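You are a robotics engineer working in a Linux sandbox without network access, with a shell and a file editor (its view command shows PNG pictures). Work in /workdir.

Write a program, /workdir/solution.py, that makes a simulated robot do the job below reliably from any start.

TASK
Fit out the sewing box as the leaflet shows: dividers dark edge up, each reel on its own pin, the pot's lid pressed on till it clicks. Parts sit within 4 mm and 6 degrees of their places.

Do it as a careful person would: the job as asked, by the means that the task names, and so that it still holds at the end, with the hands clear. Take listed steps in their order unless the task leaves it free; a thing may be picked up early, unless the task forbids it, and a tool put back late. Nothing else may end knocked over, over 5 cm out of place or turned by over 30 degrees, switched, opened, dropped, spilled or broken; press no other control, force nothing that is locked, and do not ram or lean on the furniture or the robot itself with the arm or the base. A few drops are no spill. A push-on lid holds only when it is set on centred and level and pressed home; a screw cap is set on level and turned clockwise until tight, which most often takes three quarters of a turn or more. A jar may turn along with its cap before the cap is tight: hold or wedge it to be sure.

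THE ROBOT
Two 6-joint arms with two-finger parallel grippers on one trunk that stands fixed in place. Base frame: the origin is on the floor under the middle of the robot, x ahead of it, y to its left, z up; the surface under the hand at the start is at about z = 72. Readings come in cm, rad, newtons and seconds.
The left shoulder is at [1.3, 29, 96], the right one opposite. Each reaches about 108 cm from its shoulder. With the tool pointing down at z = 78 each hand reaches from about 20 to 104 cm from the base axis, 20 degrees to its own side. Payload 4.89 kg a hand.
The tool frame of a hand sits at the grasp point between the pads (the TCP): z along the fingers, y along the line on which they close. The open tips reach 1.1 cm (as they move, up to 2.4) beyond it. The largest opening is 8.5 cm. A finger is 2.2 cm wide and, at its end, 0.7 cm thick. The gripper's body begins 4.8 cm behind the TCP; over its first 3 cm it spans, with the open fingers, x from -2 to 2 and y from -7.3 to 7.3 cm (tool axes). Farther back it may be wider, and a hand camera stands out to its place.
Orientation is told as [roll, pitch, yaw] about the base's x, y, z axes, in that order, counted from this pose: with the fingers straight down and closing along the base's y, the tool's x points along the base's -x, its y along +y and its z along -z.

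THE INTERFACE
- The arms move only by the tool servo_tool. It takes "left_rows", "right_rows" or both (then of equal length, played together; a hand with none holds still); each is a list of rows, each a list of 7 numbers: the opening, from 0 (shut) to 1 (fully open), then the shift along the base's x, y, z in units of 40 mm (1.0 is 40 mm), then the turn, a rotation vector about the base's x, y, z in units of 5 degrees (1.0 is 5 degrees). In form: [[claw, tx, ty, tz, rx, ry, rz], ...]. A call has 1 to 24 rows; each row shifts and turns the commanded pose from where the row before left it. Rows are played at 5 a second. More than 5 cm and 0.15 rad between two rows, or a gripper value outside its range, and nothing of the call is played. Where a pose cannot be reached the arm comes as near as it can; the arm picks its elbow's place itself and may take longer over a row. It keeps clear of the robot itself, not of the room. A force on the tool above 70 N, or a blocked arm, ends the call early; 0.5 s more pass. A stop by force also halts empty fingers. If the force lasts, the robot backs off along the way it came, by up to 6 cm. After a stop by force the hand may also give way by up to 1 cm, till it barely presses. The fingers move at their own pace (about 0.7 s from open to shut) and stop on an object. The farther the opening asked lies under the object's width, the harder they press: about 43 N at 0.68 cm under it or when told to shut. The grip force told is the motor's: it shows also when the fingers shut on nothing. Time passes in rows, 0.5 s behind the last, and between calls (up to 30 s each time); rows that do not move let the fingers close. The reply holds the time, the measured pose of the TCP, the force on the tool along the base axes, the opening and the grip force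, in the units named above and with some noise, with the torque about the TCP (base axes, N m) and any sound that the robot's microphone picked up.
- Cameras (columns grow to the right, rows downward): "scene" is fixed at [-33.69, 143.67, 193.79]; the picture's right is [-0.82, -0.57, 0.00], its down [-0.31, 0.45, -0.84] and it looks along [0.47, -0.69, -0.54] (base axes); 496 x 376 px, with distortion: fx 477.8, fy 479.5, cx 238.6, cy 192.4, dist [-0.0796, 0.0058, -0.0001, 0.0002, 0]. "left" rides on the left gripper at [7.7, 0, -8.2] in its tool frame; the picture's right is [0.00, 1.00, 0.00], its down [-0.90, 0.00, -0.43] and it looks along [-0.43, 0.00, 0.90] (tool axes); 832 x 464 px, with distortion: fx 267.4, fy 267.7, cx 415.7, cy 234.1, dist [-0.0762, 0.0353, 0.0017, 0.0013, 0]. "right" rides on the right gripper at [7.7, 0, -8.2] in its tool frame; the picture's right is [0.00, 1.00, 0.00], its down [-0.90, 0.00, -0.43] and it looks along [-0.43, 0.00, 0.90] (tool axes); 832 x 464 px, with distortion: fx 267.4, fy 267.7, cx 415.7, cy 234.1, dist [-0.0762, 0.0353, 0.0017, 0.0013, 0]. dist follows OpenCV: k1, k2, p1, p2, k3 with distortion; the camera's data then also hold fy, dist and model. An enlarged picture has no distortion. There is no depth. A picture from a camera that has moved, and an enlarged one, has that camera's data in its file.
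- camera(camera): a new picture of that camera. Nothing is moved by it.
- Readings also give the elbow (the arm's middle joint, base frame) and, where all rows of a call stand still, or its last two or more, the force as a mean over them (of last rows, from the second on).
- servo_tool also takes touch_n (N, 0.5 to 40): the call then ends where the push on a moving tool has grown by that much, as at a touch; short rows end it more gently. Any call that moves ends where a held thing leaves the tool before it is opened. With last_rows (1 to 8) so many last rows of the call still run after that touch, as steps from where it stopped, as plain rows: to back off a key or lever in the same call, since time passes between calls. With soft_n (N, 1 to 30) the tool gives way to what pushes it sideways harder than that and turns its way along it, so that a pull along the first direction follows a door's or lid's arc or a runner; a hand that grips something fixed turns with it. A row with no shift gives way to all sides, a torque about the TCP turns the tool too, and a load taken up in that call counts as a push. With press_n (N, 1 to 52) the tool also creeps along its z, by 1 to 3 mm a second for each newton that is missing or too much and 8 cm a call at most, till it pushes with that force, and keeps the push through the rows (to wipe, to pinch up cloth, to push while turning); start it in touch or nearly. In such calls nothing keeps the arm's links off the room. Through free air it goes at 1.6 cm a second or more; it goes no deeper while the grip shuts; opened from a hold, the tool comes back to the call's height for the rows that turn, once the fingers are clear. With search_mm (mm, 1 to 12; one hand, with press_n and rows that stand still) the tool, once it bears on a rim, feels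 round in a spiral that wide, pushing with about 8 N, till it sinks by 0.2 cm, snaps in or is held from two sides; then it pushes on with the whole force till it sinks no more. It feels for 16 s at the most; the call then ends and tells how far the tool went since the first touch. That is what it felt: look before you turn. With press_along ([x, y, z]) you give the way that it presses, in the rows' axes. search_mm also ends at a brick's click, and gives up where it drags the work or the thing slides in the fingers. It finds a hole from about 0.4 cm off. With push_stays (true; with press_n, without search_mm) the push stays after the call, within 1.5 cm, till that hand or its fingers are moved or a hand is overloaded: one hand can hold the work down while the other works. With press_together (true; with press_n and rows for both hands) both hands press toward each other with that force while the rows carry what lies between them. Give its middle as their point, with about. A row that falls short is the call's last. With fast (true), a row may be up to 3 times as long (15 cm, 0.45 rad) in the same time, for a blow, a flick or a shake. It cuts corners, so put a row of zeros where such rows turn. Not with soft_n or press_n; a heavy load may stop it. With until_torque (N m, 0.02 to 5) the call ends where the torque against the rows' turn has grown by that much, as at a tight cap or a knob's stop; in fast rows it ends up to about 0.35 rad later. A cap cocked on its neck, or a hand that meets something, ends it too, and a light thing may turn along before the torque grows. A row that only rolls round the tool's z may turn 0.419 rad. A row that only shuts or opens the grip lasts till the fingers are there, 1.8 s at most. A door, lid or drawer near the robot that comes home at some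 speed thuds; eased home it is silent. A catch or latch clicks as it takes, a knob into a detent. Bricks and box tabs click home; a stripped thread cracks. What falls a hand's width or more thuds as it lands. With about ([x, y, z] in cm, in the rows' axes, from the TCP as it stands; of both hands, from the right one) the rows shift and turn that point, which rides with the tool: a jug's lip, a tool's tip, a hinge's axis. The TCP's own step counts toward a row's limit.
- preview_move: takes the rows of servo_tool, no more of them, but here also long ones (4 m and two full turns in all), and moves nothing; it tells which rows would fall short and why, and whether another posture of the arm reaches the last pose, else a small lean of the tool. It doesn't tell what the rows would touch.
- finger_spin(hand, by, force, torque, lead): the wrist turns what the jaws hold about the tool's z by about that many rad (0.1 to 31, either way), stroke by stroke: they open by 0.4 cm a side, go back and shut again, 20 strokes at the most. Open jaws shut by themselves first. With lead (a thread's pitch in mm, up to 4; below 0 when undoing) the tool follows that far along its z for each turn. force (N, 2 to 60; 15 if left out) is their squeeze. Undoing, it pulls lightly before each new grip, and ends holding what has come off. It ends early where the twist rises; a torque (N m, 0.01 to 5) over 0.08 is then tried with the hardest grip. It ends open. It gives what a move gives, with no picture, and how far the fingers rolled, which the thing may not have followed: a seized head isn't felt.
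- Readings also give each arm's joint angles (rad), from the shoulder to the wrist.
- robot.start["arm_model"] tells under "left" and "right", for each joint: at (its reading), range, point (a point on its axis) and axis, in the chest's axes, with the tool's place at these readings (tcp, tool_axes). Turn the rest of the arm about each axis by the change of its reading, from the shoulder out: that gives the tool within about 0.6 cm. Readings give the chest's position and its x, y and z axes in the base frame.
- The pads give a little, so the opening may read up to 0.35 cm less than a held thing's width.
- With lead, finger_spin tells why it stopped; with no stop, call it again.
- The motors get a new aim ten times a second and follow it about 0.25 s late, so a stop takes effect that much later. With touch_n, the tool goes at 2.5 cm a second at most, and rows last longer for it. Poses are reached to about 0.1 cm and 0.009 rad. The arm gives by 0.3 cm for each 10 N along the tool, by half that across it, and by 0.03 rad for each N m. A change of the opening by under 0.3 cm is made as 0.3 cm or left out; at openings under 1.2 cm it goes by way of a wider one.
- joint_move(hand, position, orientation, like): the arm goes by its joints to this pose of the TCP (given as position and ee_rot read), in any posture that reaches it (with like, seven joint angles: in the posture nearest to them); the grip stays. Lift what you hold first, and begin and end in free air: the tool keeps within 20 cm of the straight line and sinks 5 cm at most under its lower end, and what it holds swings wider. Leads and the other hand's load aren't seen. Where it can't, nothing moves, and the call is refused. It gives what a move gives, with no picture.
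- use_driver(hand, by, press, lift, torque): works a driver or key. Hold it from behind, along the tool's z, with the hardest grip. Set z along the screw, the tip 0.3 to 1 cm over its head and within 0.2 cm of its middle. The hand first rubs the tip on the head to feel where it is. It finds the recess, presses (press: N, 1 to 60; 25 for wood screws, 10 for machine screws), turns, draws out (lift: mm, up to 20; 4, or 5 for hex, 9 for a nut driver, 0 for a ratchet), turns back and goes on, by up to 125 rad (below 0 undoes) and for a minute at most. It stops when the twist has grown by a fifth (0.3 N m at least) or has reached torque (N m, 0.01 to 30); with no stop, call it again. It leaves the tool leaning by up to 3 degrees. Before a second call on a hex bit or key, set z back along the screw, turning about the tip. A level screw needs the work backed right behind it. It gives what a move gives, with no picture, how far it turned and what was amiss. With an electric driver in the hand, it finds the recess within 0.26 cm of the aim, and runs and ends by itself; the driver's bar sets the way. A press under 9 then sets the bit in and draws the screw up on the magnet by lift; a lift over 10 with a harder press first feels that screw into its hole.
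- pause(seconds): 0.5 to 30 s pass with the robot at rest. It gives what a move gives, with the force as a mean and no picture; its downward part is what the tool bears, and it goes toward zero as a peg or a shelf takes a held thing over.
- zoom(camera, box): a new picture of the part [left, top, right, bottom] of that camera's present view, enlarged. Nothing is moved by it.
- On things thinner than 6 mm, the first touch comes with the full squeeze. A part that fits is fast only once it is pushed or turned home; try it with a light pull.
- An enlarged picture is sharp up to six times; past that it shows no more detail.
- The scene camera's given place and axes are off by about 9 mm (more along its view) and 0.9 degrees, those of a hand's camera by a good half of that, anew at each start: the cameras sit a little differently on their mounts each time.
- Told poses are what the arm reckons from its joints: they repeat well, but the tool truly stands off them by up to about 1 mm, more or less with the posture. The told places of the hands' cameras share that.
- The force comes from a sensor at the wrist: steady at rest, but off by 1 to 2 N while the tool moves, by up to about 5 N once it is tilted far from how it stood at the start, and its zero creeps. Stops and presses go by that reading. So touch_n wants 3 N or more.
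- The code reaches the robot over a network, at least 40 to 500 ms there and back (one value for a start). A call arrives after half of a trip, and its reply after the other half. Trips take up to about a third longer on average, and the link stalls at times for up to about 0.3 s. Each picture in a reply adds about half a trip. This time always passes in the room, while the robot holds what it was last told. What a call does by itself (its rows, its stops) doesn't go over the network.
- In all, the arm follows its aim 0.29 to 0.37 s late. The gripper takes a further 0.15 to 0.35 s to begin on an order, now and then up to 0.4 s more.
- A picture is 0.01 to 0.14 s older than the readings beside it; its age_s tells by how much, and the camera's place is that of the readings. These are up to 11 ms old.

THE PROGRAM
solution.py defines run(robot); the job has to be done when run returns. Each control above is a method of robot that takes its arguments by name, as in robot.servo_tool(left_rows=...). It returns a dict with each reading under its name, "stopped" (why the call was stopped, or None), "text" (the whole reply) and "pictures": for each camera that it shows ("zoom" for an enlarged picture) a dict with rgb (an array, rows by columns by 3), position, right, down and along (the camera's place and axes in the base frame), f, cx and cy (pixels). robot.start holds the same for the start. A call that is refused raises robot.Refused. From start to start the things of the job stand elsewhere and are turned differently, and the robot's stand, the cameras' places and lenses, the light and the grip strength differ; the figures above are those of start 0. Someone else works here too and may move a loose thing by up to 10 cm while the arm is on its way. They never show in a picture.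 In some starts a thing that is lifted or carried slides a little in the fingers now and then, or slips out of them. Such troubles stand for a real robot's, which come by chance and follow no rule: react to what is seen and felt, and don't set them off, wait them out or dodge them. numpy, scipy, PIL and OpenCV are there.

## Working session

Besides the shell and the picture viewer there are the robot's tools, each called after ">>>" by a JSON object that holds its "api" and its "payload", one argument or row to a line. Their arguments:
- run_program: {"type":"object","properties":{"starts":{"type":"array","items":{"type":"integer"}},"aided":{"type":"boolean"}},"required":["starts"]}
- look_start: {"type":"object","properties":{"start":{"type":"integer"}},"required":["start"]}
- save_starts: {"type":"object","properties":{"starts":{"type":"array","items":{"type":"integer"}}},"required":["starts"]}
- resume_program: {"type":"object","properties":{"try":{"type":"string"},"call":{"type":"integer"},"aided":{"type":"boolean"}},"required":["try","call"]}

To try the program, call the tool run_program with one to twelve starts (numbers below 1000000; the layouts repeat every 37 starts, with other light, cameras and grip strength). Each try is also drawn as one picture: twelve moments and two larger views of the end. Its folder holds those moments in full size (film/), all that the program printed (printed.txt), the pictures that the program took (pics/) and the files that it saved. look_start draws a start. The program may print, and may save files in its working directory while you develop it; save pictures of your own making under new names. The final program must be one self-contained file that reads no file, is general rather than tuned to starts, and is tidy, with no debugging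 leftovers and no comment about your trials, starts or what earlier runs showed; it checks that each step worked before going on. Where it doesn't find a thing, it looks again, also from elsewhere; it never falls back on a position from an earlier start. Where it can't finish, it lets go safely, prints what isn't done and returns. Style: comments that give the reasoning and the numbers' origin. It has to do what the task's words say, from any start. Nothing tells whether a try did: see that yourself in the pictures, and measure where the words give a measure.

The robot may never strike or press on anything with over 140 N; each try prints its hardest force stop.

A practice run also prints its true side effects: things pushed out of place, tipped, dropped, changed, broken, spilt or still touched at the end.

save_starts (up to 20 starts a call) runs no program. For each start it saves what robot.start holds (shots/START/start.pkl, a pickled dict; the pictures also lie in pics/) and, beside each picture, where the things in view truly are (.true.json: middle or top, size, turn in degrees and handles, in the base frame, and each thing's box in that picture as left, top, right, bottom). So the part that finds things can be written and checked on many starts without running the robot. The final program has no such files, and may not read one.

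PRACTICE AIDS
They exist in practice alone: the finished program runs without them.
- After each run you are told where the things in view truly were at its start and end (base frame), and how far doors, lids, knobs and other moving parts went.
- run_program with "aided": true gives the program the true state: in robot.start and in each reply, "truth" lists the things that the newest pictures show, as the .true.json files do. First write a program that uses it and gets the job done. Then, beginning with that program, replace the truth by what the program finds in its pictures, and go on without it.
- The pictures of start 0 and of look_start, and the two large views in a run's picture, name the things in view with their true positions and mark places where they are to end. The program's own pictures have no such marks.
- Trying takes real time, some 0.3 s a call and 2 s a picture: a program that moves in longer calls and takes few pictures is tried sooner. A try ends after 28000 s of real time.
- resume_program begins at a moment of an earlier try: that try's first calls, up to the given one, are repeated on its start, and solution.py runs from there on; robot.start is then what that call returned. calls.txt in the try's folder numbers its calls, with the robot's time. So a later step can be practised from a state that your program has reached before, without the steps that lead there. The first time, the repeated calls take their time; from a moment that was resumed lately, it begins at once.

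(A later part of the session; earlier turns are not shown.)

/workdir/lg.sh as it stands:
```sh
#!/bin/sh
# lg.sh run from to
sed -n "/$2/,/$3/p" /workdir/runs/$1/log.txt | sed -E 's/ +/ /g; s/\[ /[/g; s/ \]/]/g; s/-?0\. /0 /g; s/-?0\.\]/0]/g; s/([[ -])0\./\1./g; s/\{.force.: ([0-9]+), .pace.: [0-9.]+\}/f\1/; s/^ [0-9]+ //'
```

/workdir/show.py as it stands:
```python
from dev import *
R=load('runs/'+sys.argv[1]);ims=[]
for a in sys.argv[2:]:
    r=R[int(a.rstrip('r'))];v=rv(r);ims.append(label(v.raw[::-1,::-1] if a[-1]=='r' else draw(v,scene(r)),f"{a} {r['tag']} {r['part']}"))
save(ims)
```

>>> {"api": "run_program", "payload": {
  "starts": [1,2,4,5,6,7,8,9,10,11],
  "aided": true
}}

```text
start 1: the program ran to its end; ended at 398 s after 212 calls; force stops 0; side effects: none; picture: runs/010_start1/film.png
truly, at the start (base frame, cm): sewing box middle [72.0, -10.5, 74.7], turned -90.0 degrees; long divider middle [72.4, 16.3, 73.9], turned -88.0 degrees; short divider middle [68.0, 16.1, 73.9], turned -88.0 degrees; long divider middle [81.2, 16.6, 73.9], turned -88.0 degrees; short divider middle [76.8, 16.4, 73.9], turned -88.0 degrees; red cotton reel middle [81.0, -40.5, 74.7], turned -90.0 degrees; orange cotton reel middle [74.5, -28.7, 74.7], turned -90.0 degrees; yellow cotton reel middle [81.0, -46.3, 74.7], turned -90.0 degrees; green cotton reel middle [81.0, -28.7, 74.7], turned -90.0 degrees; blue cotton reel middle [74.5, -34.5, 74.7], turned -90.0 degrees; purple cotton reel middle [81.0, -34.5, 74.7], turned -90.0 degrees; pincushion block middle [67.6, -30.5, 75.3], turned -90.0 degrees; button pot middle [67.6, -39.5, 74.6], turned -90.0 degrees; brass thimble middle [67.4, -46.3, 73.6], turned -90.0 degrees; button pot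 lid middle [74.3, -43.7, 73.1], turned -90.0 degrees; notions tray middle [74.0, -37.5, 72.8], turned -90.0 degrees
truly, at the end (base frame, cm): sewing box middle [71.6, -10.2, 74.7], turned -90.0 degrees; long divider middle [74.3, -10.2, 74.4], turned -90.0 degrees; short divider middle [71.6, -6.7, 74.4], turned 0.0 degrees; long divider middle [68.9, -10.2, 74.4], turned -90.0 degrees; short divider middle [71.6, -13.6, 74.4], turned 0.0 degrees; red cotton reel middle [81.0, -40.5, 74.7], turned -90.0 degrees; orange cotton reel middle [74.5, -28.7, 74.7], turned -90.0 degrees; yellow cotton reel middle [81.0, -46.3, 74.7], turned -90.0 degrees; green cotton reel middle [81.0, -28.7, 74.7], turned -90.0 degrees; blue cotton reel middle [74.5, -34.5, 74.7], turned -90.0 degrees; purple cotton reel middle [81.0, -34.5, 74.7], turned -90.0 degrees; pincushion block middle [67.6, -30.5, 75.3], turned -90.0 degrees; button pot middle [67.6, -39.5, 74.6], turned -90.0 degrees; brass thimble middle [67.4, -46.3, 73.6], turned -90.0 degrees; button pot lid middle [74.3, -43.7, 73.1], turned -90.0 degrees; sewing box leaflet middle [101.2, -10.5, 85.3], turned -92.0 degrees
red reel: the right camera's views of the box do not agree
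red reel: the right camera's views of the box do not agree
red reel: the right camera's views of the box do not agree
red reel: the right camera's views of the box do not agree

start 2: the program ran to its end; ended at 743 s after 359 calls; force stops 0; side effects: none; picture: runs/010_start2/film.png
truly, at the start (base frame, cm): sewing box middle [43.7, 51.9, 74.7], turned -45.0 degrees; long divider middle [25.0, 69.5, 73.9], turned -45.0 degrees; short divider middle [21.8, 66.4, 73.9], turned -45.0 degrees; long divider middle [31.2, 75.7, 73.9], turned -45.0 degrees; short divider middle [28.1, 72.6, 73.9], turned -45.0 degrees; red cotton reel middle [71.8, 35.7, 74.7], turned -45.0 degrees; orange cotton reel middle [58.8, 39.5, 74.7], turned -45.0 degrees; yellow cotton reel middle [75.9, 31.6, 74.7], turned -45.0 degrees; green cotton reel middle [63.4, 44.1, 74.7], turned -45.0 degrees; blue cotton reel middle [62.9, 35.4, 74.7], turned -45.0 degrees; purple cotton reel middle [67.5, 40.0, 74.7], turned -45.0 degrees; pincushion block middle [55.2, 33.3, 75.3], turned -45.0 degrees; button pot middle [61.6, 26.9, 74.6], turned -45.0 degrees; brass thimble middle [66.3, 22.0, 73.6], turned -45.0 degrees; button pot lid middle [69.3, 28.7, 73.1], turned -45.0 degrees; divider tray middle [26.5, 71.1, 72.8], turned -45.0 degrees
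truly, at the end (base frame, cm): sewing box middle [43.4, 51.9, 74.7], turned -45.0 degrees; long divider middle [45.3, 53.8, 74.4], turned -45.0 degrees; short divider middle [45.8, 49.4, 74.4], turned 45.0 degrees; long divider middle [41.5, 50.0, 74.4], turned -45.0 degrees; short divider middle [40.9, 54.4, 74.4], turned 45.0 degrees; red cotton reel middle [42.4, 60.7, 75.2], turned -45.0 degrees; orange cotton reel middle [47.3, 55.7, 75.2], turned -45.0 degrees; yellow cotton reel middle [52.2, 50.8, 75.2], turned -45.0 degrees; green cotton reel middle [38.5, 57.0, 75.2], turned -46.0 degrees; blue cotton reel middle [43.4, 52.0, 75.2], turned -45.0 degrees; purple cotton reel middle [48.4, 46.9, 75.2], turned -45.0 degrees; pincushion block middle [34.7, 53.1, 75.8], turned -46.0 degrees; button pot middle [39.6, 48.1, 75.1], turned -45.0 degrees; brass thimble middle [44.5, 43.2, 76.5], turned -45.0 degrees; button pot lid middle [39.6, 48.1, 76.9], turned -52.0 degrees; sewing box leaflet middle [63.3, 72.6, 85.3], turned -38.0 degrees

start 4: the program ran to its end; ended at 720 s after 370 calls; force stops 0; side effects: none; picture: runs/010_start4/film.png
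truly, at the start (base frame, cm): sewing box middle [50.6, -44.2, 74.7], turned -135.0 degrees; long divider middle [69.4, -26.2, 73.9], turned -136.0 degrees; short divider middle [66.3, -23.0, 73.9], turned -136.0 degrees; long divider middle [75.5, -32.5, 73.9], turned -136.0 degrees; short divider middle [72.4, -29.3, 73.9], turned -136.0 degrees; red cotton reel middle [35.7, -71.8, 74.7], turned -135.0 degrees; orange cotton reel middle [39.5, -58.8, 74.7], turned -135.0 degrees; yellow cotton reel middle [31.6, -75.9, 74.7], turned -135.0 degrees; green cotton reel middle [44.1, -63.4, 74.7], turned -135.0 degrees; blue cotton reel middle [35.4, -62.9, 74.7], turned -135.0 degrees; purple cotton reel middle [40.0, -67.5, 74.7], turned -135.0 degrees; pincushion block middle [33.3, -55.2, 75.3], turned -135.0 degrees; button pot middle [26.9, -61.6, 74.6], turned -135.0 degrees; brass thimble middle [22.0, -66.3, 73.6], turned -135.0 degrees; button pot lid middle [28.7, -69.3, 73.1], turned -135.0 degrees; notions tray middle [32.9, -64.7, 72.8], turned -135.0 degrees
truly, at the end (base frame, cm): sewing box middle [50.7, -43.9, 74.7], turned -135.0 degrees; long divider middle [52.6, -45.7, 74.4], turned -135.0 degrees; short divider middle [53.1, -41.4, 74.4], turned 135.0 degrees; long divider middle [48.8, -41.9, 74.4], turned -135.0 degrees; short divider middle [48.2, -46.3, 74.4], turned 135.0 degrees; red cotton reel middle [59.5, -42.7, 75.2], turned -135.0 degrees; orange cotton reel middle [54.6, -47.7, 75.2], turned -136.0 degrees; yellow cotton reel middle [49.7, -52.7, 75.2], turned -135.0 degrees; green cotton reel middle [55.7, -38.9, 75.2], turned -135.0 degrees; blue cotton reel middle [50.7, -43.9, 75.2], turned -135.0 degrees; purple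 cotton reel middle [45.8, -48.9, 75.2], turned -135.0 degrees; pincushion block middle [51.8, -35.2, 75.8], turned -135.0 degrees; button pot middle [46.8, -40.0, 75.1], turned -135.0 degrees; brass thimble middle [42.0, -45.1, 76.5], turned -135.0 degrees; button pot lid middle [46.8, -40.0, 76.9], turned -128.0 degrees; sewing box leaflet middle [70.5, -64.8, 85.3], turned -136.0 degrees

start 5: the program ran to its end; ended at 1149 s after 600 calls; force stops 0; side effects: none; picture: runs/010_start5/film.png
truly, at the start (base frame, cm): sewing box middle [72.4, 0.3, 74.7], turned -92.0 degrees; long divider middle [71.8, 26.5, 73.9], turned -90.0 degrees; short divider middle [67.4, 26.5, 73.9], turned -90.0 degrees; long divider middle [80.6, 26.5, 73.9], turned -90.0 degrees; short divider middle [76.2, 26.5, 73.9], turned -90.0 degrees; red cotton reel middle [81.0, -30.5, 74.7], turned -90.0 degrees; orange cotton reel middle [74.5, -18.7, 74.7], turned -90.0 degrees; yellow cotton reel middle [81.0, -36.3, 74.7], turned -90.0 degrees; green cotton reel middle [81.0, -18.7, 74.7], turned -90.0 degrees; blue cotton reel middle [74.5, -24.5, 74.7], turned -90.0 degrees; purple cotton reel middle [81.0, -24.5, 74.7], turned -90.0 degrees; pincushion block middle [67.6, -20.5, 75.3], turned -90.0 degrees; button pot middle [67.6, -29.5, 74.6], turned -90.0 degrees; brass thimble middle [67.4, -36.3, 73.6], turned -90.0 degrees; button pot lid middle [74.3, -33.7, 73.1], turned -90.0 degrees; divider tray middle [74.0, 26.5, 72.8], turned -90.0 degrees
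truly, at the end (base frame, cm): sewing box middle [72.1, 0.6, 74.7], turned -92.0 degrees; long divider middle [74.7, 0.6, 74.4], turned -92.0 degrees; short divider middle [71.9, -2.9, 74.4], turned -1.0 degrees; long divider middle [69.3, 0.7, 74.4], turned -92.0 degrees; short divider middle [72.1, 4.1, 74.4], turned -1.0 degrees; red cotton reel middle [77.7, 7.5, 75.2], turned -90.0 degrees; orange cotton reel middle [77.5, 0.5, 75.2], turned -90.0 degrees; yellow cotton reel middle [77.3, -6.5, 75.2], turned -90.0 degrees; green cotton reel middle [72.3, 7.7, 75.2], turned -90.0 degrees; blue cotton reel middle [72.1, 0.6, 75.2], turned -90.0 degrees; purple cotton reel middle [71.8, -6.4, 75.2], turned -90.0 degrees; pincushion block middle [66.9, 7.6, 75.8], turned -91.0 degrees; button pot middle [66.8, 0.8, 75.1], turned -86.0 degrees; brass thimble middle [66.4, -6.2, 76.5], turned -90.0 degrees; button pot lid middle [74.5, -33.9, 73.1], turned -93.0 degrees; sewing box leaflet middle [101.2, -2.1, 85.3], turned -86.0 degrees
lid: it does not go into its place
lid: it does not go into its place
lid: it does not go into its place
lid: it does not go into its place

start 6: the program ran to its end; ended at 664 s after 373 calls; force stops 0; side effects: none; picture: runs/010_start6/film.png
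truly, at the start (base frame, cm): sewing box middle [41.3, 56.0, 74.7], turned -49.0 degrees; long divider middle [21.4, 73.0, 73.9], turned -45.0 degrees; short divider middle [18.3, 69.9, 73.9], turned -45.0 degrees; long divider middle [27.6, 79.3, 73.9], turned -45.0 degrees; short divider middle [24.5, 76.2, 73.9], turned -45.0 degrees; red cotton reel middle [68.2, 39.2, 74.7], turned -45.0 degrees; orange cotton reel middle [55.3, 43.0, 74.7], turned -45.0 degrees; yellow cotton reel middle [72.3, 35.1, 74.7], turned -45.0 degrees; green cotton reel middle [59.9, 47.6, 74.7], turned -45.0 degrees; blue cotton reel middle [59.4, 38.9, 74.7], turned -45.0 degrees; purple cotton reel middle [64.0, 43.5, 74.7], turned -45.0 degrees; pincushion block middle [51.7, 36.8, 75.3], turned -45.0 degrees; button pot middle [58.1, 30.5, 74.6], turned -45.0 degrees; brass thimble middle [62.7, 25.5, 73.6], turned -45.0 degrees; button pot lid middle [65.8, 32.2, 73.1], turned -45.0 degrees; sewing box leaflet middle [62.2, 74.5, 85.3], turned -39.0 degrees
truly, at the end (base frame, cm): sewing box middle [41.0, 56.0, 74.7], turned -49.0 degrees; long divider middle [38.9, 54.2, 74.4], turned -49.0 degrees; short divider middle [43.3, 53.3, 74.4], turned 41.0 degrees; long divider middle [43.0, 57.7, 74.4], turned -49.0 degrees; short divider middle [38.7, 58.5, 74.4], turned 41.0 degrees; red cotton reel middle [40.5, 64.8, 75.2], turned -45.0 degrees; orange cotton reel middle [45.1, 59.5, 75.2], turned -45.0 degrees; yellow cotton reel middle [49.7, 54.2, 75.2], turned -45.0 degrees; green cotton reel middle [36.5, 61.3, 75.2], turned -45.0 degrees; blue cotton reel middle [41.0, 56.0, 75.2], turned -37.0 degrees; purple cotton reel middle [45.6, 50.7, 75.2], turned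 -45.0 degrees; pincushion block middle [32.3, 57.7, 75.8], turned -49.0 degrees; button pot middle [37.0, 52.4, 75.1], turned -45.0 degrees; brass thimble middle [41.5, 47.2, 76.5], turned -45.0 degrees; button pot lid middle [37.0, 52.4, 76.9], turned -50.0 degrees; sewing box leaflet middle [62.2, 74.5, 85.3], turned -39.0 degrees

start 7: the program ran to its end; ended at 1106 s after 709 calls; force stops 0; side effects: none; picture: runs/010_start7/film.png
truly, at the start (base frame, cm): sewing box middle [44.2, 50.6, 74.7], turned -45.0 degrees; long divider middle [25.0, 69.5, 73.9], turned -45.0 degrees; short divider middle [21.8, 66.4, 73.9], turned -45.0 degrees; long divider middle [31.2, 75.7, 73.9], turned -45.0 degrees; short divider middle [28.1, 72.6, 73.9], turned -45.0 degrees; red cotton reel middle [71.8, 35.7, 74.7], turned -45.0 degrees; orange cotton reel middle [58.8, 39.5, 74.7], turned -45.0 degrees; yellow cotton reel middle [75.9, 31.6, 74.7], turned -45.0 degrees; green cotton reel middle [63.4, 44.1, 74.7], turned -45.0 degrees; blue cotton reel middle [62.9, 35.4, 74.7], turned -45.0 degrees; purple cotton reel middle [67.5, 40.0, 74.7], turned -45.0 degrees; pincushion block middle [55.2, 33.3, 75.3], turned -45.0 degrees; button pot middle [61.6, 26.9, 74.6], turned -45.0 degrees; brass thimble middle [66.3, 22.0, 73.6], turned -45.0 degrees; button pot lid middle [69.3, 28.7, 73.1], turned -45.0 degrees; divider tray middle [26.5, 71.1, 72.8], turned -45.0 degrees
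truly, at the end (base frame, cm): sewing box middle [43.5, 50.0, 74.7], turned -43.0 degrees; long divider middle [45.3, 51.9, 74.4], turned -43.0 degrees; short divider middle [46.0, 47.6, 74.4], turned -133.0 degrees; long divider middle [41.6, 48.0, 74.4], turned -43.0 degrees; short divider middle [40.9, 52.3, 74.4], turned 47.0 degrees; red cotton reel middle [42.0, 58.7, 75.2], turned -45.0 degrees; orange cotton reel middle [47.2, 54.0, 75.2], turned -45.0 degrees; yellow cotton reel middle [52.3, 49.2, 75.2], turned -45.0 degrees; green cotton reel middle [38.4, 54.7, 75.2], turned -45.0 degrees; blue cotton reel middle [43.5, 49.9, 75.2], turned -46.0 degrees; purple cotton reel middle [48.7, 45.2, 75.2], turned -45.0 degrees; pincushion block middle [34.8, 50.8, 75.8], turned -43.0 degrees; button pot middle [40.1, 46.2, 75.1], turned -45.0 degrees; brass thimble middle [45.0, 41.3, 76.5], turned -45.0 degrees; button pot lid middle [69.8, 28.7, 73.1], turned -47.0 degrees; sewing box leaflet middle [64.4, 72.0, 85.3], turned -44.0 degrees
lid: it does not go into its place
lid: it does not go into its place
lid: it does not go into its place
lid: it does not go into its place

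start 8: the program ran to its end; ended at 680 s after 379 calls; force stops 0; side effects: none; picture: runs/010_start8/film.png
truly, at the start (base frame, cm): sewing box middle [82.0, -0.5, 74.7], turned -90.0 degrees; long divider middle [81.8, 26.5, 73.9], turned -90.0 degrees; short divider middle [77.4, 26.5, 73.9], turned -90.0 degrees; long divider middle [90.6, 26.5, 73.9], turned -90.0 degrees; short divider middle [86.2, 26.5, 73.9], turned -90.0 degrees; red cotton reel middle [91.0, -30.5, 74.7], turned -90.0 degrees; orange cotton reel middle [84.5, -18.7, 74.7], turned -90.0 degrees; yellow cotton reel middle [91.0, -36.3, 74.7], turned -90.0 degrees; green cotton reel middle [91.0, -18.7, 74.7], turned -90.0 degrees; blue cotton reel middle [84.5, -24.5, 74.7], turned -90.0 degrees; purple cotton reel middle [91.0, -24.5, 74.7], turned -90.0 degrees; pincushion block middle [77.6, -20.5, 75.3], turned -90.0 degrees; button pot middle [77.6, -29.5, 74.6], turned -90.0 degrees; brass thimble middle [77.4, -36.3, 73.6], turned -90.0 degrees; button pot lid middle [84.3, -33.7, 73.1], turned -90.0 degrees; divider tray middle [84.0, 26.5, 72.8], turned -90.0 degrees
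truly, at the end (base frame, cm): sewing box middle [81.6, -0.2, 74.7], turned -90.0 degrees; long divider middle [84.3, -0.1, 74.4], turned -90.0 degrees; short divider middle [81.6, 3.4, 74.4], turned 0.0 degrees; long divider middle [78.9, -0.2, 74.4], turned -90.0 degrees; short divider middle [81.6, -3.7, 74.4], turned -180.0 degrees; red cotton reel middle [87.1, 6.8, 75.2], turned -90.0 degrees; orange cotton reel middle [87.1, -0.2, 75.2], turned -90.0 degrees; yellow cotton reel middle [87.0, -7.1, 75.2], turned -90.0 degrees; green cotton reel middle [81.7, 6.9, 75.2], turned -90.0 degrees; blue cotton reel middle [81.7, -0.1, 75.2], turned -90.0 degrees; purple cotton reel middle [81.7, -7.2, 75.2], turned -89.0 degrees; pincushion block middle [76.3, 6.8, 75.8], turned -90.0 degrees; button pot middle [76.4, -0.2, 75.1], turned -90.0 degrees; brass thimble middle [76.3, -7.2, 76.5], turned -90.0 degrees; button pot lid middle [76.4, -0.2, 76.9], turned -89.0 degrees; sewing box leaflet middle [111.7, -0.5, 85.3], turned -94.0 degrees

start 9: the program ran to its end; ended at 916 s after 492 calls; force stops 0; side effects: none; picture: runs/010_start9/film.png
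truly, at the start (base frame, cm): sewing box middle [67.6, -9.5, 74.7], turned -90.0 degrees; long divider middle [66.8, 16.5, 73.9], turned -90.0 degrees; short divider middle [62.4, 16.5, 73.9], turned -90.0 degrees; long divider middle [75.6, 16.5, 73.9], turned -90.0 degrees; short divider middle [71.2, 16.5, 73.9], turned -90.0 degrees; red cotton reel middle [76.0, -40.5, 74.7], turned -90.0 degrees; orange cotton reel middle [69.5, -28.7, 74.7], turned -90.0 degrees; yellow cotton reel middle [76.0, -46.3, 74.7], turned -90.0 degrees; green cotton reel middle [76.0, -28.7, 74.7], turned -90.0 degrees; blue cotton reel middle [69.5, -34.5, 74.7], turned -90.0 degrees; purple cotton reel middle [76.0, -34.5, 74.7], turned -90.0 degrees; pincushion block middle [62.6, -30.5, 75.3], turned -90.0 degrees; button pot middle [62.6, -39.5, 74.6], turned -90.0 degrees; brass thimble middle [62.4, -46.3, 73.6], turned -90.0 degrees; button pot lid middle [69.3, -43.7, 73.1], turned -90.0 degrees; notions tray middle [69.0, -37.5, 72.8], turned -90.0 degrees
truly, at the end (base frame, cm): sewing box middle [67.0, -9.0, 74.7], turned -90.0 degrees; long divider middle [69.7, -9.0, 74.4], turned -90.0 degrees; short divider middle [66.9, -5.5, 74.4], turned 0.0 degrees; long divider middle [64.3, -9.0, 74.4], turned -90.0 degrees; short divider middle [66.9, -12.5, 74.4], turned -180.0 degrees; red cotton reel middle [72.4, -2.0, 75.2], turned -89.0 degrees; orange cotton reel middle [72.5, -9.0, 75.2], turned -90.0 degrees; yellow cotton reel middle [72.5, -15.9, 75.2], turned -90.0 degrees; green cotton reel middle [67.1, -2.0, 75.2], turned -89.0 degrees; blue cotton reel middle [67.1, -9.0, 75.2], turned -89.0 degrees; purple cotton reel middle [67.1, -16.0, 75.2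], turned -89.0 degrees; pincushion block middle [61.6, -2.0, 75.8], turned -90.0 degrees; button pot middle [61.6, -9.0, 75.1], turned -89.0 degrees; brass thimble middle [61.7, -16.0, 76.5], turned -89.0 degrees; button pot lid middle [61.6, -9.0, 76.9], turned -88.0 degrees; sewing box leaflet middle [97.4, -10.9, 85.3], turned -90.0 degrees
front long divider: it is no longer where it was
lid: it does not go into its place

start 10: the program ran to its end; ended at 395 s after 199 calls; force stops 0; side effects: none; picture: runs/010_start10/film.png
truly, at the start (base frame, cm): sewing box middle [77.0, -0.5, 74.7], turned -90.0 degrees; long divider middle [76.8, 26.5, 73.9], turned -90.0 degrees; short divider middle [72.4, 26.5, 73.9], turned -90.0 degrees; long divider middle [85.6, 26.5, 73.9], turned -90.0 degrees; short divider middle [81.2, 26.5, 73.9], turned -90.0 degrees; red cotton reel middle [86.0, -30.5, 74.7], turned -90.0 degrees; orange cotton reel middle [79.5, -18.7, 74.7], turned -90.0 degrees; yellow cotton reel middle [86.0, -36.3, 74.7], turned -90.0 degrees; green cotton reel middle [86.0, -18.7, 74.7], turned -90.0 degrees; blue cotton reel middle [79.5, -24.5, 74.7], turned -90.0 degrees; purple cotton reel middle [86.0, -24.5, 74.7], turned -90.0 degrees; pincushion block middle [72.6, -20.5, 75.3], turned -90.0 degrees; button pot middle [72.6, -29.5, 74.6], turned -90.0 degrees; brass thimble middle [72.4, -36.3, 73.6], turned -90.0 degrees; button pot lid middle [79.3, -33.7, 73.1], turned -90.0 degrees; notions tray middle [79.0, -27.5, 72.8], turned -90.0 degrees
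truly, at the end (base frame, cm): sewing box middle [76.7, -0.1, 74.7], turned -90.0 degrees; long divider middle [74.0, -0.1, 74.4], turned -90.0 degrees; short divider middle [76.6, -3.6, 74.4], turned -180.0 degrees; long divider middle [79.4, -0.1, 74.4], turned -90.0 degrees; short divider middle [76.6, 3.4, 74.4], turned 0.0 degrees; red cotton reel middle [86.0, -30.5, 74.7], turned -90.0 degrees; orange cotton reel middle [79.5, -18.7, 74.7], turned -90.0 degrees; yellow cotton reel middle [86.0, -36.3, 74.7], turned -90.0 degrees; green cotton reel middle [86.0, -18.7, 74.7], turned -90.0 degrees; blue cotton reel middle [79.5, -24.5, 74.7], turned -90.0 degrees; purple cotton reel middle [86.0, -24.5, 74.7], turned -90.0 degrees; pincushion block middle [72.6, -20.5, 75.3], turned -90.0 degrees; button pot middle [72.6, -29.5, 74.6], turned -90.0 degrees; brass thimble middle [72.4, -36.3, 73.6], turned -90.0 degrees; button pot lid middle [79.3, -33.7, 73.1], turned -90.0 degrees; sewing box leaflet middle [107.0, 0.7, 85.3], turned -91.0 degrees
red reel: the right camera's views of the box do not agree
red reel: the right camera's views of the box do not agree
red reel: the right camera's views of the box do not agree
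red reel: the right camera's views of the box do not agree

start 11: the program ran to its end; ended at 769 s after 394 calls; force stops 0; side effects: none; picture: runs/010_start11/film.png
truly, at the start (base frame, cm): sewing box middle [67.5, 0.9, 74.7], turned -89.0 degrees; long divider middle [66.8, 26.5, 73.9], turned -90.0 degrees; short divider middle [62.4, 26.5, 73.9], turned -90.0 degrees; long divider middle [75.6, 26.5, 73.9], turned -90.0 degrees; short divider middle [71.2, 26.5, 73.9], turned -90.0 degrees; red cotton reel middle [76.0, -30.5, 74.7], turned -90.0 degrees; orange cotton reel middle [69.5, -18.7, 74.7], turned -90.0 degrees; yellow cotton reel middle [76.0, -36.3, 74.7], turned -90.0 degrees; green cotton reel middle [76.0, -18.7, 74.7], turned -90.0 degrees; blue cotton reel middle [69.5, -24.5, 74.7], turned -90.0 degrees; purple cotton reel middle [76.0, -24.5, 74.7], turned -90.0 degrees; pincushion block middle [62.6, -20.5, 75.3], turned -90.0 degrees; button pot middle [62.6, -29.5, 74.6], turned -90.0 degrees; brass thimble middle [62.4, -36.3, 73.6], turned -90.0 degrees; button pot lid middle [69.3, -33.7, 73.1], turned -90.0 degrees; notions tray middle [69.0, -27.5, 72.8], turned -90.0 degrees
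truly, at the end (base frame, cm): sewing box middle [67.2, 1.3, 74.7], turned -89.0 degrees; long divider middle [69.9, 1.4, 74.4], turned -89.0 degrees; short divider middle [67.1, 4.8, 74.4], turned -179.0 degrees; long divider middle [64.5, 1.3, 74.4], turned -89.0 degrees; short divider middle [67.2, -2.1, 74.4], turned -179.0 degrees; red cotton reel middle [72.6, 8.4, 75.2], turned -90.0 degrees; orange cotton reel middle [72.7, 1.5, 75.2], turned -90.0 degrees; yellow cotton reel middle [72.7, -5.6, 75.2], turned -90.0 degrees; green cotton reel middle [67.2, 8.3, 75.2], turned -90.0 degrees; blue cotton reel middle [67.3, 1.3, 75.2], turned -90.0 degrees; purple cotton reel middle [67.3, -5.6, 75.2], turned -91.0 degrees; pincushion block middle [61.8, 8.3, 75.8], turned -89.0 degrees; button pot middle [61.8, 1.3, 75.1], turned -91.0 degrees; brass thimble middle [62.0, -5.7, 76.5], turned -90.0 degrees; button pot lid middle [61.8, 1.3, 76.9], turned -90.0 degrees; sewing box leaflet middle [96.0, -1.8, 85.3], turned -94.0 degrees
front long divider: it is no longer where it was
red reel: the right camera's views of the box do not agree
```

```bash
cd /workdir; ./lg.sh 010_start1 "fit_part red" "recover" | head -50; echo; ./lg.sh 010_start5 "fit_part lid" "recover" | head -50
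```

```text
c144 fit_part red reel
c144 survey
c146 calibrate
c148 look 41 calibrate
c148 locate box
c148 fit box .41 [-.01 .09 -.06][.2 0 -.2]
c150 look 42 calibrate
c150 locate box
c150 fit box .49 [.01 .03 -.01][.2 .1 .2]
c152 look 43 calibrate
c152 locate box
c152 fit box .49 [.01 0 0][0 -.1 0]
c154 look 44 calibrate
c154 locate box
c154 fit box .35 [-.03 -.03 .01][.9 .8 .4]
c156 look 45 calibrate
c156 locate box .44[71.5 -10.3 72.1]
c156 fit box .93 [0 0 .01][-.2 0 0]
c158 look 46 calibrate
c158 locate box
c158 fit box .95 [0 0 0][0 .1 .1]
c160 look 47 calibrate
c160 locate box
c160 fit box .33 [.03 -.06 .07][-.1 -.5 -.3]
c160 ! TROUBLE the right camera's views of the box do not agree
c160 recover red reel

c332 fit_part lid
c332 take lid
c332 plan right [.31 0 2.48][180 -10 180]
c334 look 91 recheck
c334 track part .93 [.1 -.05 .08][0 0 0]
c335 settle F[.4 -.5 .3] M[.07 .04 -.02] op 6.04 z 10.04
c336 feel False f5 F[.4 -.3 .5] M[.06 .02 .01] op 6.04 z 3.07
c337 look 92 recheck
c337 track part .93 [.15 -.01 -.05][0 0 0]
c338 jaws (4.25,) F[1.3 -.6 4.2] M[-.01 .04 0] op 4.80 [17.12 -30.95 -3.65][-.2 -.1 -.1]
c339 line_up lid
c341 feel False f5 F[.3 -.3 .6] M[.04 0 -.01] op 4.80 [-.05 .04 2.29][-.2 -.2 .3]
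c342 look 93 measure_held
c343 look 94 measure_held
c343 fit part .99 [.06 -.01 -.06][0 0 0]
c343 fit part .99 [.04 0 -.06][0 0 0]
c343 fit part .99 [.04 0 -.06][0 0 0]
c343 track box .86 [-.05 -.03 .02][0 0 0]
c343 fit box .86 [0 0 .01][0 0 0]
c343 held [-.26 .09 2.79][179.7 10.1 179.9] F[.3 -.3 .6] M[.04 0 -.01] op 4.80 [-.03 .13 2.][-.1 -.1 .3]
c343 lower lid
c344 feel False {} F[.1 -.2 .7] M[.03 -.03 -.01] op 4.80 [.02 -.12 1.02][-.2 0 -.2]
c348 settle F[.2 -.3 .8] M[.06 0 -.02] op 4.80 [-.05 -.02 1.04][-.2 0 -.2]
c349 feel True f4 F[.6 -.4 .7] M[.08 .05 0] op 4.80 [.05 .02 .4][0 -.1 -.1]
c349 line_up lid
c351 feel False f5 F[.5 -.7 .8] M[.12 .06 -.01] op 4.80 [.05 .04 2.21][0 -.2 .4]
c352 look 95 measure_held
c353 look 96 measure_held
c353 fit part .55 [-.08 -.01 .2][0 0 0]
c353 fit part .56 [-.06 -.01 .13][0 0 0]
c353 fit part .92 [-.02 .01 .07][0 0 0]
c353 track box .85 [.02 -.01 0][0 0 0]
c353 fit box .85 [0 0 0][0 0 0]
c353 held [-.4 .09 2.74][179.7 19.3 179.9] F[.5 -.7 .8] M[.12 .06 -.01] op 4.80 [.18 .06 2.24][0 -9.4 .3]
c355 feel False f5 F[.8 -.1 .7] M[.02 .04 -.01] op 4.80 [-.02 -.01 1.68][-.1 .1 -.1]
c356 look 97 measure_held
c357 look 98 measure_held
c357 fit part .88 [0 .01 .01][0 0 0]
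c357 fit part .77 [-.03 .01 .09][0 0 0]
c357 fit part .89 [-.04 0 .06][0 0 0]
c357 track box .83 [-.02 -.09 .02][0 0 0]
c357 fit box .84 [0 0 .01][0 0 0]
c357 held [-.25 .1 2.62][179.7 19.3 179.9] F[.8 -.1 .7] M[.02 .04 -.01] op 4.80 [-.04 -.01 1.82][-.1 0 -.1]
c357 lower lid
c358 feel False {} F[.1 -.3 1.4] M[.05 -.08 -.01] op 4.80 [.09 .02 1.15][-.1 0 -.2]
c360 settle F[.5 -.3 1.2] M[.06 -.01 -.02] op 4.80 [-.04 .01 1.13][-.1 0 -.2]
c361 feel True f4 F[.7 -.5 2.] M[.07 .01 -.02] op 4.80 [.1 .04 .92][-.1 0 -.2]
c361 line_up lid
c363 feel False f5 F[.6 0 .9] M[.02 .01 .01] op 4.80 [-.03 -.03 2.28][.2 -.1 0]
c364 look 99 measure_held
```

```bash
cd /workdir && grep -H '!' runs/010*/log.txt | sed -E 's/ +/ /g; s/runs.010_//; s/.log.txt//' | cut -c1-160; time python held.py runs/010*
```

```text
start1: 304 c160 ! TROUBLE the right camera's views of the box do not agree
start1: 333 c176 ! TROUBLE the right camera's views of the box do not agree
start1: 363 c192 ! TROUBLE the right camera's views of the box do not agree
start1: 392 c208 ! TROUBLE the right camera's views of the box do not agree
start10: 297 c147 ! TROUBLE the right camera's views of the box do not agree
start10: 328 c163 ! TROUBLE the right camera's views of the box do not agree
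start10: 358 c179 ! TROUBLE the right camera's views of the box do not agree
start10: 389 c195 ! TROUBLE the right camera's views of the box do not agree
start11: 112 c54 ! TROUBLE it is no longer where it was
start11: 322 c160 ! TROUBLE the right camera's views of the box do not agree
start11: 761 c389 ! heard: snap
start2: 733 c354 ! heard: snap
start4: 710 c365 ! heard: snap
start6: 656 c368 ! heard: snap
start8: 672 c374 ! heard: snap
start9: 211 c81 ! TROUBLE it is no longer where it was
start9: 908 c487 ! heard: snap
long 20 mean [ 0.98  0.01  0.03 -0.02  0.  ] sd [0.02 0.01 0.04 0.02 0.01]
    1 12 [0.55] [-0.01  0.07  0.04 -0.  ] true [ 0.03  0.07 -0.02  0.  ] re [0. 0.]
    1 19 [0.98] [ 0.02 -0.02 -0.16 -0.  ] true [-0.03 -0.03 -0.21  1.  ] re [-0. -0.]
    11 12 [0.98] [ 0.04 -0.01 -0.21  0.01] true [ 0.   -0.08 -0.41  3.  ] re [0. 0.]
    4 19 [1.] [ 0.03  0.05  0.02 -0.01] true [-0.01  0.02  0.03  1.  ] re [-0.09  0.14]
    5 12 [0.94] [ 0.04 -0.01 -0.1   0.  ] true [-0.05 -0.05  0.03  0.  ] re [-0.13  1.08]
    7 12 [0.98] [ 0.01 -0.04  0.04  0.  ] true [-0.    0.01 -0.02  0.  ] re [0.08 0.74]
    7 19 [0.98] [0.   0.02 0.06 0.  ] true [ 0.03  0.01 -0.02  0.  ] re [-0.06  0.9 ]
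short 20 mean [ 0.98 -0.01  0.04 -0.04  0.02] sd [0.02 0.01 0.01 0.08 0.  ]
    1 26 [1.] [-0.01  0.04 -0.25  0.02] true [ 0.   -0.    0.01  0.  ] re [0.02 0.27]
    10 26 [0.97] [0.04 0.01 0.39 0.01] true [ 0.   -0.02 -0.03  0.  ] re [0.   0.01]
    10 33 [0.97] [-0.06 -0.01  0.53  0.01] true [-0.06 -0.04  0.02  0.  ] re [0. 0.]
    11 31 [0.98] [-0.02 -0.03  0.37  0.  ] true [ 0.02 -0.13 -0.    1.  ] re [0.   0.17]
    11 38 [0.99] [-0.04  0.04  0.17  0.01] true [-0.01 -0.02 -0.01  0.  ] re [0.   0.16]
    2 26 [1.] [0.03 0.02 0.16 0.02] true [-0.05 -0.01 -0.06  0.  ] re [0.01 0.16]
    2 33 [0.98] [0.   0.12 0.35 0.  ] true [-0.04  0.04 -0.01  0.  ] re [0. 0.]
    4 26 [0.97] [ 0.06 -0.08  0.32  0.  ] true [-0.06 -0.12 -0.03  1.  ] re [0. 0.]
    4 37 [1.] [ 0.07 -0.01  0.43  0.  ] true [-0.06  0.02  0.02  0.  ] re [0. 0.]
    5 26 [1.] [0.03 0.03 0.02 0.01] true [0.04 0.04 0.01 0.  ] re [-0.    0.27]
    5 33 [0.99] [-0.02  0.04  0.41 -0.  ] true [-0.09  0.07 -0.03  0.  ] re [-0.  0.]
    6 26 [1.] [ 0.06 -0.04  0.29  0.  ] true [0.   0.03 0.04 0.  ] re [0. 0.]
    6 33 [1.] [ 0.02 -0.01  0.34 -0.  ] true [-0.05  0.05 -0.01  0.  ] re [0.   0.01]
    7 26 [0.97] [0.01 0.04 0.34 0.01] true [-0.01 -0.06  0.03  0.  ] re [0. 0.]
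    7 53 [0.94] [-0.46  0.06  0.38  0.01] true [-0.03 -0.05 -0.04  0.  ] re [0.   0.02]
    8 26 [0.98] [-0.    0.08  0.3   0.  ] true [-0.1   0.04  0.03  0.  ] re [-0.    0.02]
    8 33 [1.] [-0.01  0.02  0.31 -0.  ] true [-0.08  0.04  0.03  1.  ] re [0. 0.]
    9 55 [0.97] [ 0.04 -0.01  0.38 -0.  ] true [-0.05 -0.07  0.06  0.  ] re [0. 0.]
reel 48 mean [ 0.96 -0.01  0.03  0.08 -0.06] sd [0.02 0.01 0.04 0.02 0.05]
block 8 mean [ 0.94 -0.02  0.02 -0.05  0.02] sd [0.03 0.02 0.03 0.03 0.05]
    2 72 [0.91] [ 0.01  0.02 -0.57 -0.09] true [-0.1   0.01 -0.53  1.  ] re [0. 0.]
pot 8 mean [ 0.76 -0.04  0.04  0.13 -0.01] sd [0.01 0.03 0.04 0.04 0.02]
thimble 8 mean [ 0.93 -0.02  0.04  0.01  0.01] sd [0.01 0.03 0.05 0.05 0.01]
lid 15 mean [ 0.95 -0.01  0.04  0.01 -0.02] sd [0.04 0.01 0.05 0.05 0.02]
    5 94 [0.99] [-0.04  0.14 -0.26  0.04] true [-0.02 -0.02 -0.25  0.  ] re [0. 0.]
    5 112 [0.96] [ -0.05   0.14  -0.47 -13.84] true [ 0.12 -0.04 -0.44  4.  ] re [ 0. -0.]
    5 128 [0.98] [-0.04  0.12 -0.31  0.03] true [ 0.05 -0.05 -0.27  0.  ] re [0. 0.]
    5 142 [0.99] [ 0.06  0.09 -0.27  0.  ] true [ 0.1  -0.08 -0.23  1.  ] re [0. 0.]
real	1m43.549s
user	1m47.968s
sys	0m5.381s
```

```bash
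cd /workdir && python show.py 010_start1 41 42 45 44
```

```text
(no output)
```

View /workdir/pics/a.png

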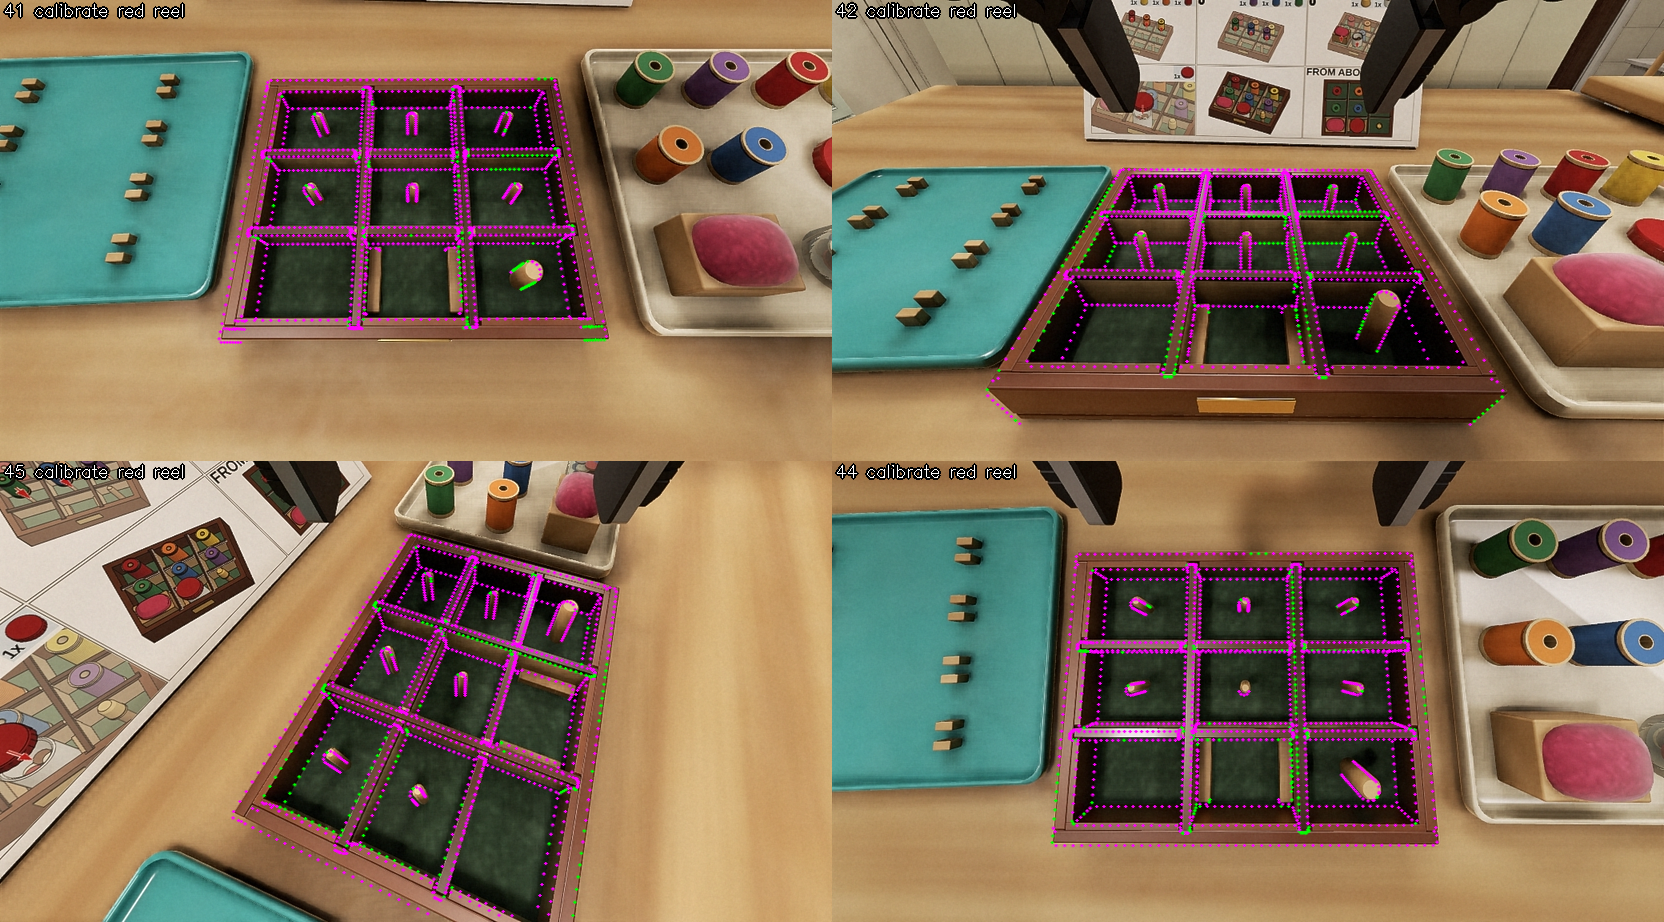

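```bash
cd /workdir && for r in 2 4 5 6 7 8 9 11; do echo "== $r"; ./lg.sh 010_start$r "fit_part lid" "cpu" | grep -E "plan|feel True|held" | cut -c1-120 | head -9; done
```

```text
== 2
c325 plan left [0 0 2.32][180 0 180]
c338 look 86 measure_held
c339 look 87 measure_held
c339 held [-.04 .03 2.28][-179.7 0 179.7] F[-.5 0 .6] M[-.01 -.09 -.01] op 4.85 [-.03 .01 2.31][0 0 0]
c345 feel True f5 F[.2 0 1.1] M[-.02 .03 -.01] op 4.85 [-.07 -.02 .33][.1 .1 0]
c352 feel True f4 F[-.1 .2 .6] M[-.01 -.04 0] op 1.48 z 8.06
== 4
c341 plan right [0 0 2.32][180 0 180]
c352 look 90 measure_held
c353 look 91 measure_held
c353 held [-.07 .01 2.49][-180 0 180] F[.2 -.4 .9] M[.05 .04 .04] op 4.85 [.09 .08 2.18][.1 0 0]
c356 feel True f5 F[.1 .1 1.6] M[-.01 .01 -.01] op 4.85 [-.04 -.06 .04][-.1 0 0]
c363 feel True f4 F[.4 -.2 1.2] M[-.01 .04 .04] op 1.52 z 8.04
== 5
c332 plan right [.31 0 2.48][180 -10 180]
c342 look 93 measure_held
c343 look 94 measure_held
c343 held [-.26 .09 2.79][179.7 10.1 179.9] F[.3 -.3 .6] M[.04 0 -.01] op 4.80 [-.03 .13 2.][-.1 -.1 .3]
c349 feel True f4 F[.6 -.4 .7] M[.08 .05 0] op 4.80 [.05 .02 .4][0 -.1 -.1]
c352 look 95 measure_held
c353 look 96 measure_held
c353 held [-.4 .09 2.74][179.7 19.3 179.9] F[.5 -.7 .8] M[.12 .06 -.01] op 4.80 [.18 .06 2.24][0 -9.4 .3]
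c356 look 97 measure_held
== 6
c340 plan left [0 0 2.32][180 0 180]
c351 look 90 measure_held
c352 look 91 measure_held
c352 held [-.02 -.01 2.32][179.9 .4 180] F[-.8 .1 .5] M[-.04 -.1 .01] op 4.84 [.02 .03 2.2][0 -.1 0]
c359 feel True f5 F[-1.2 -.1 .7] M[.02 -.17 0] op 4.84 [-.04 -.02 .33][-.1 0 -.1]
c366 feel True f4 F[-.8 -.3 1.3] M[.03 -.15 0] op 1.47 z 8.05
== 7
c442 plan left [0 0 2.32][180 0 180]
c452 look 112 measure_held
c453 look 113 measure_held
c453 held [-.03 .06 2.19][180 .2 180] F[.5 -.2 .3] M[0 .08 .02] op 4.83 [0 .11 2.39][-.2 -.2 -.1]
c455 feel True f4 F[.1 .7 .5] M[-.12 .03 .04] op 4.83 [.02 0 .37][.2 .3 -.1]
c458 look 114 measure_held
c459 look 115 measure_held
c459 held [.07 .05 2.1][179.9 18.6 180] F[-.9 .1 -.5] M[-.02 -.11 .03] op 4.83 [-.17 -.05 2.35][.2 -18.3 -.2]
c462 look 116 measure_held
== 8
c335 plan right [0 0 2.32][180 0 180]
c347 look 93 measure_held
c348 look 94 measure_held
c348 held [.04 .02 2.28][-180 .3 179.9] F[-.2 -.3 .5] M[.03 -.07 .03] op 4.83 [.03 .05 2.33][0 0 0]
c351 feel True f5 F[-.2 0 2.] M[-.03 -.09 .03] op 4.83 [-.06 .02 .37][0 -.1 0]
c354 look 95 measure_held
c355 look 96 measure_held
c355 held [-.11 .02 2.35][179.9 23.4 179.8] F[-.3 0 .7] M[-.01 -.07 .02] op 4.83 [.17 .04 2.16][.1 -23.2 0]
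c358 look 97 measure_held
== 9
c385 plan right [0 0 2.32][180 0 180]
c395 look 106 measure_held
c396 look 107 measure_held
c396 held [.02 0 2.32][-179.8 -.1 -179.8] F[1. -.1 .3] M[0 .15 -.02] op 4.83 [.01 .12 2.32][-.5 -.3 .1]
c404 feel True f4 F[1.4 -.4 .1] M[.03 .22 -.02] op 4.83 [-.02 -.01 .7][.1 0 .1]
c407 look 108 measure_held
c408 look 109 measure_held
c408 held [.13 0 2.19][-179.8 0 -179.8] F[1.5 -.3 .5] M[.03 .22 -.01] op 4.83 [-.09 .04 2.42][.2 -.3 .1]
c412 feel True f4 F[.7 -.5 .5] M[.05 .12 0] op 4.83 [-.03 0 .93][-.1 .2 .1]
== 11
c366 plan right [0 0 2.32][180 0 180]
c376 look 109 measure_held
c377 look 110 measure_held
c377 held [.01 .02 2.26][179.8 -.1 180] F[.4 .5 -.2] M[-.06 .06 .04] op 4.83 [-.03 .06 2.29][0 0 0]
c381 feel True f5 F[.5 .2 .9] M[-.03 .1 .01] op 4.83 [.02 .01 .04][0 -.1 0]
c388 feel True f4 F[.2 .5 1.1] M[-.08 .02 .02] op 1.50 z 8.05
```

```bash
cd /workdir && python show.py 010_start5 93 94 96r 83r
```

```text
(no output)
```

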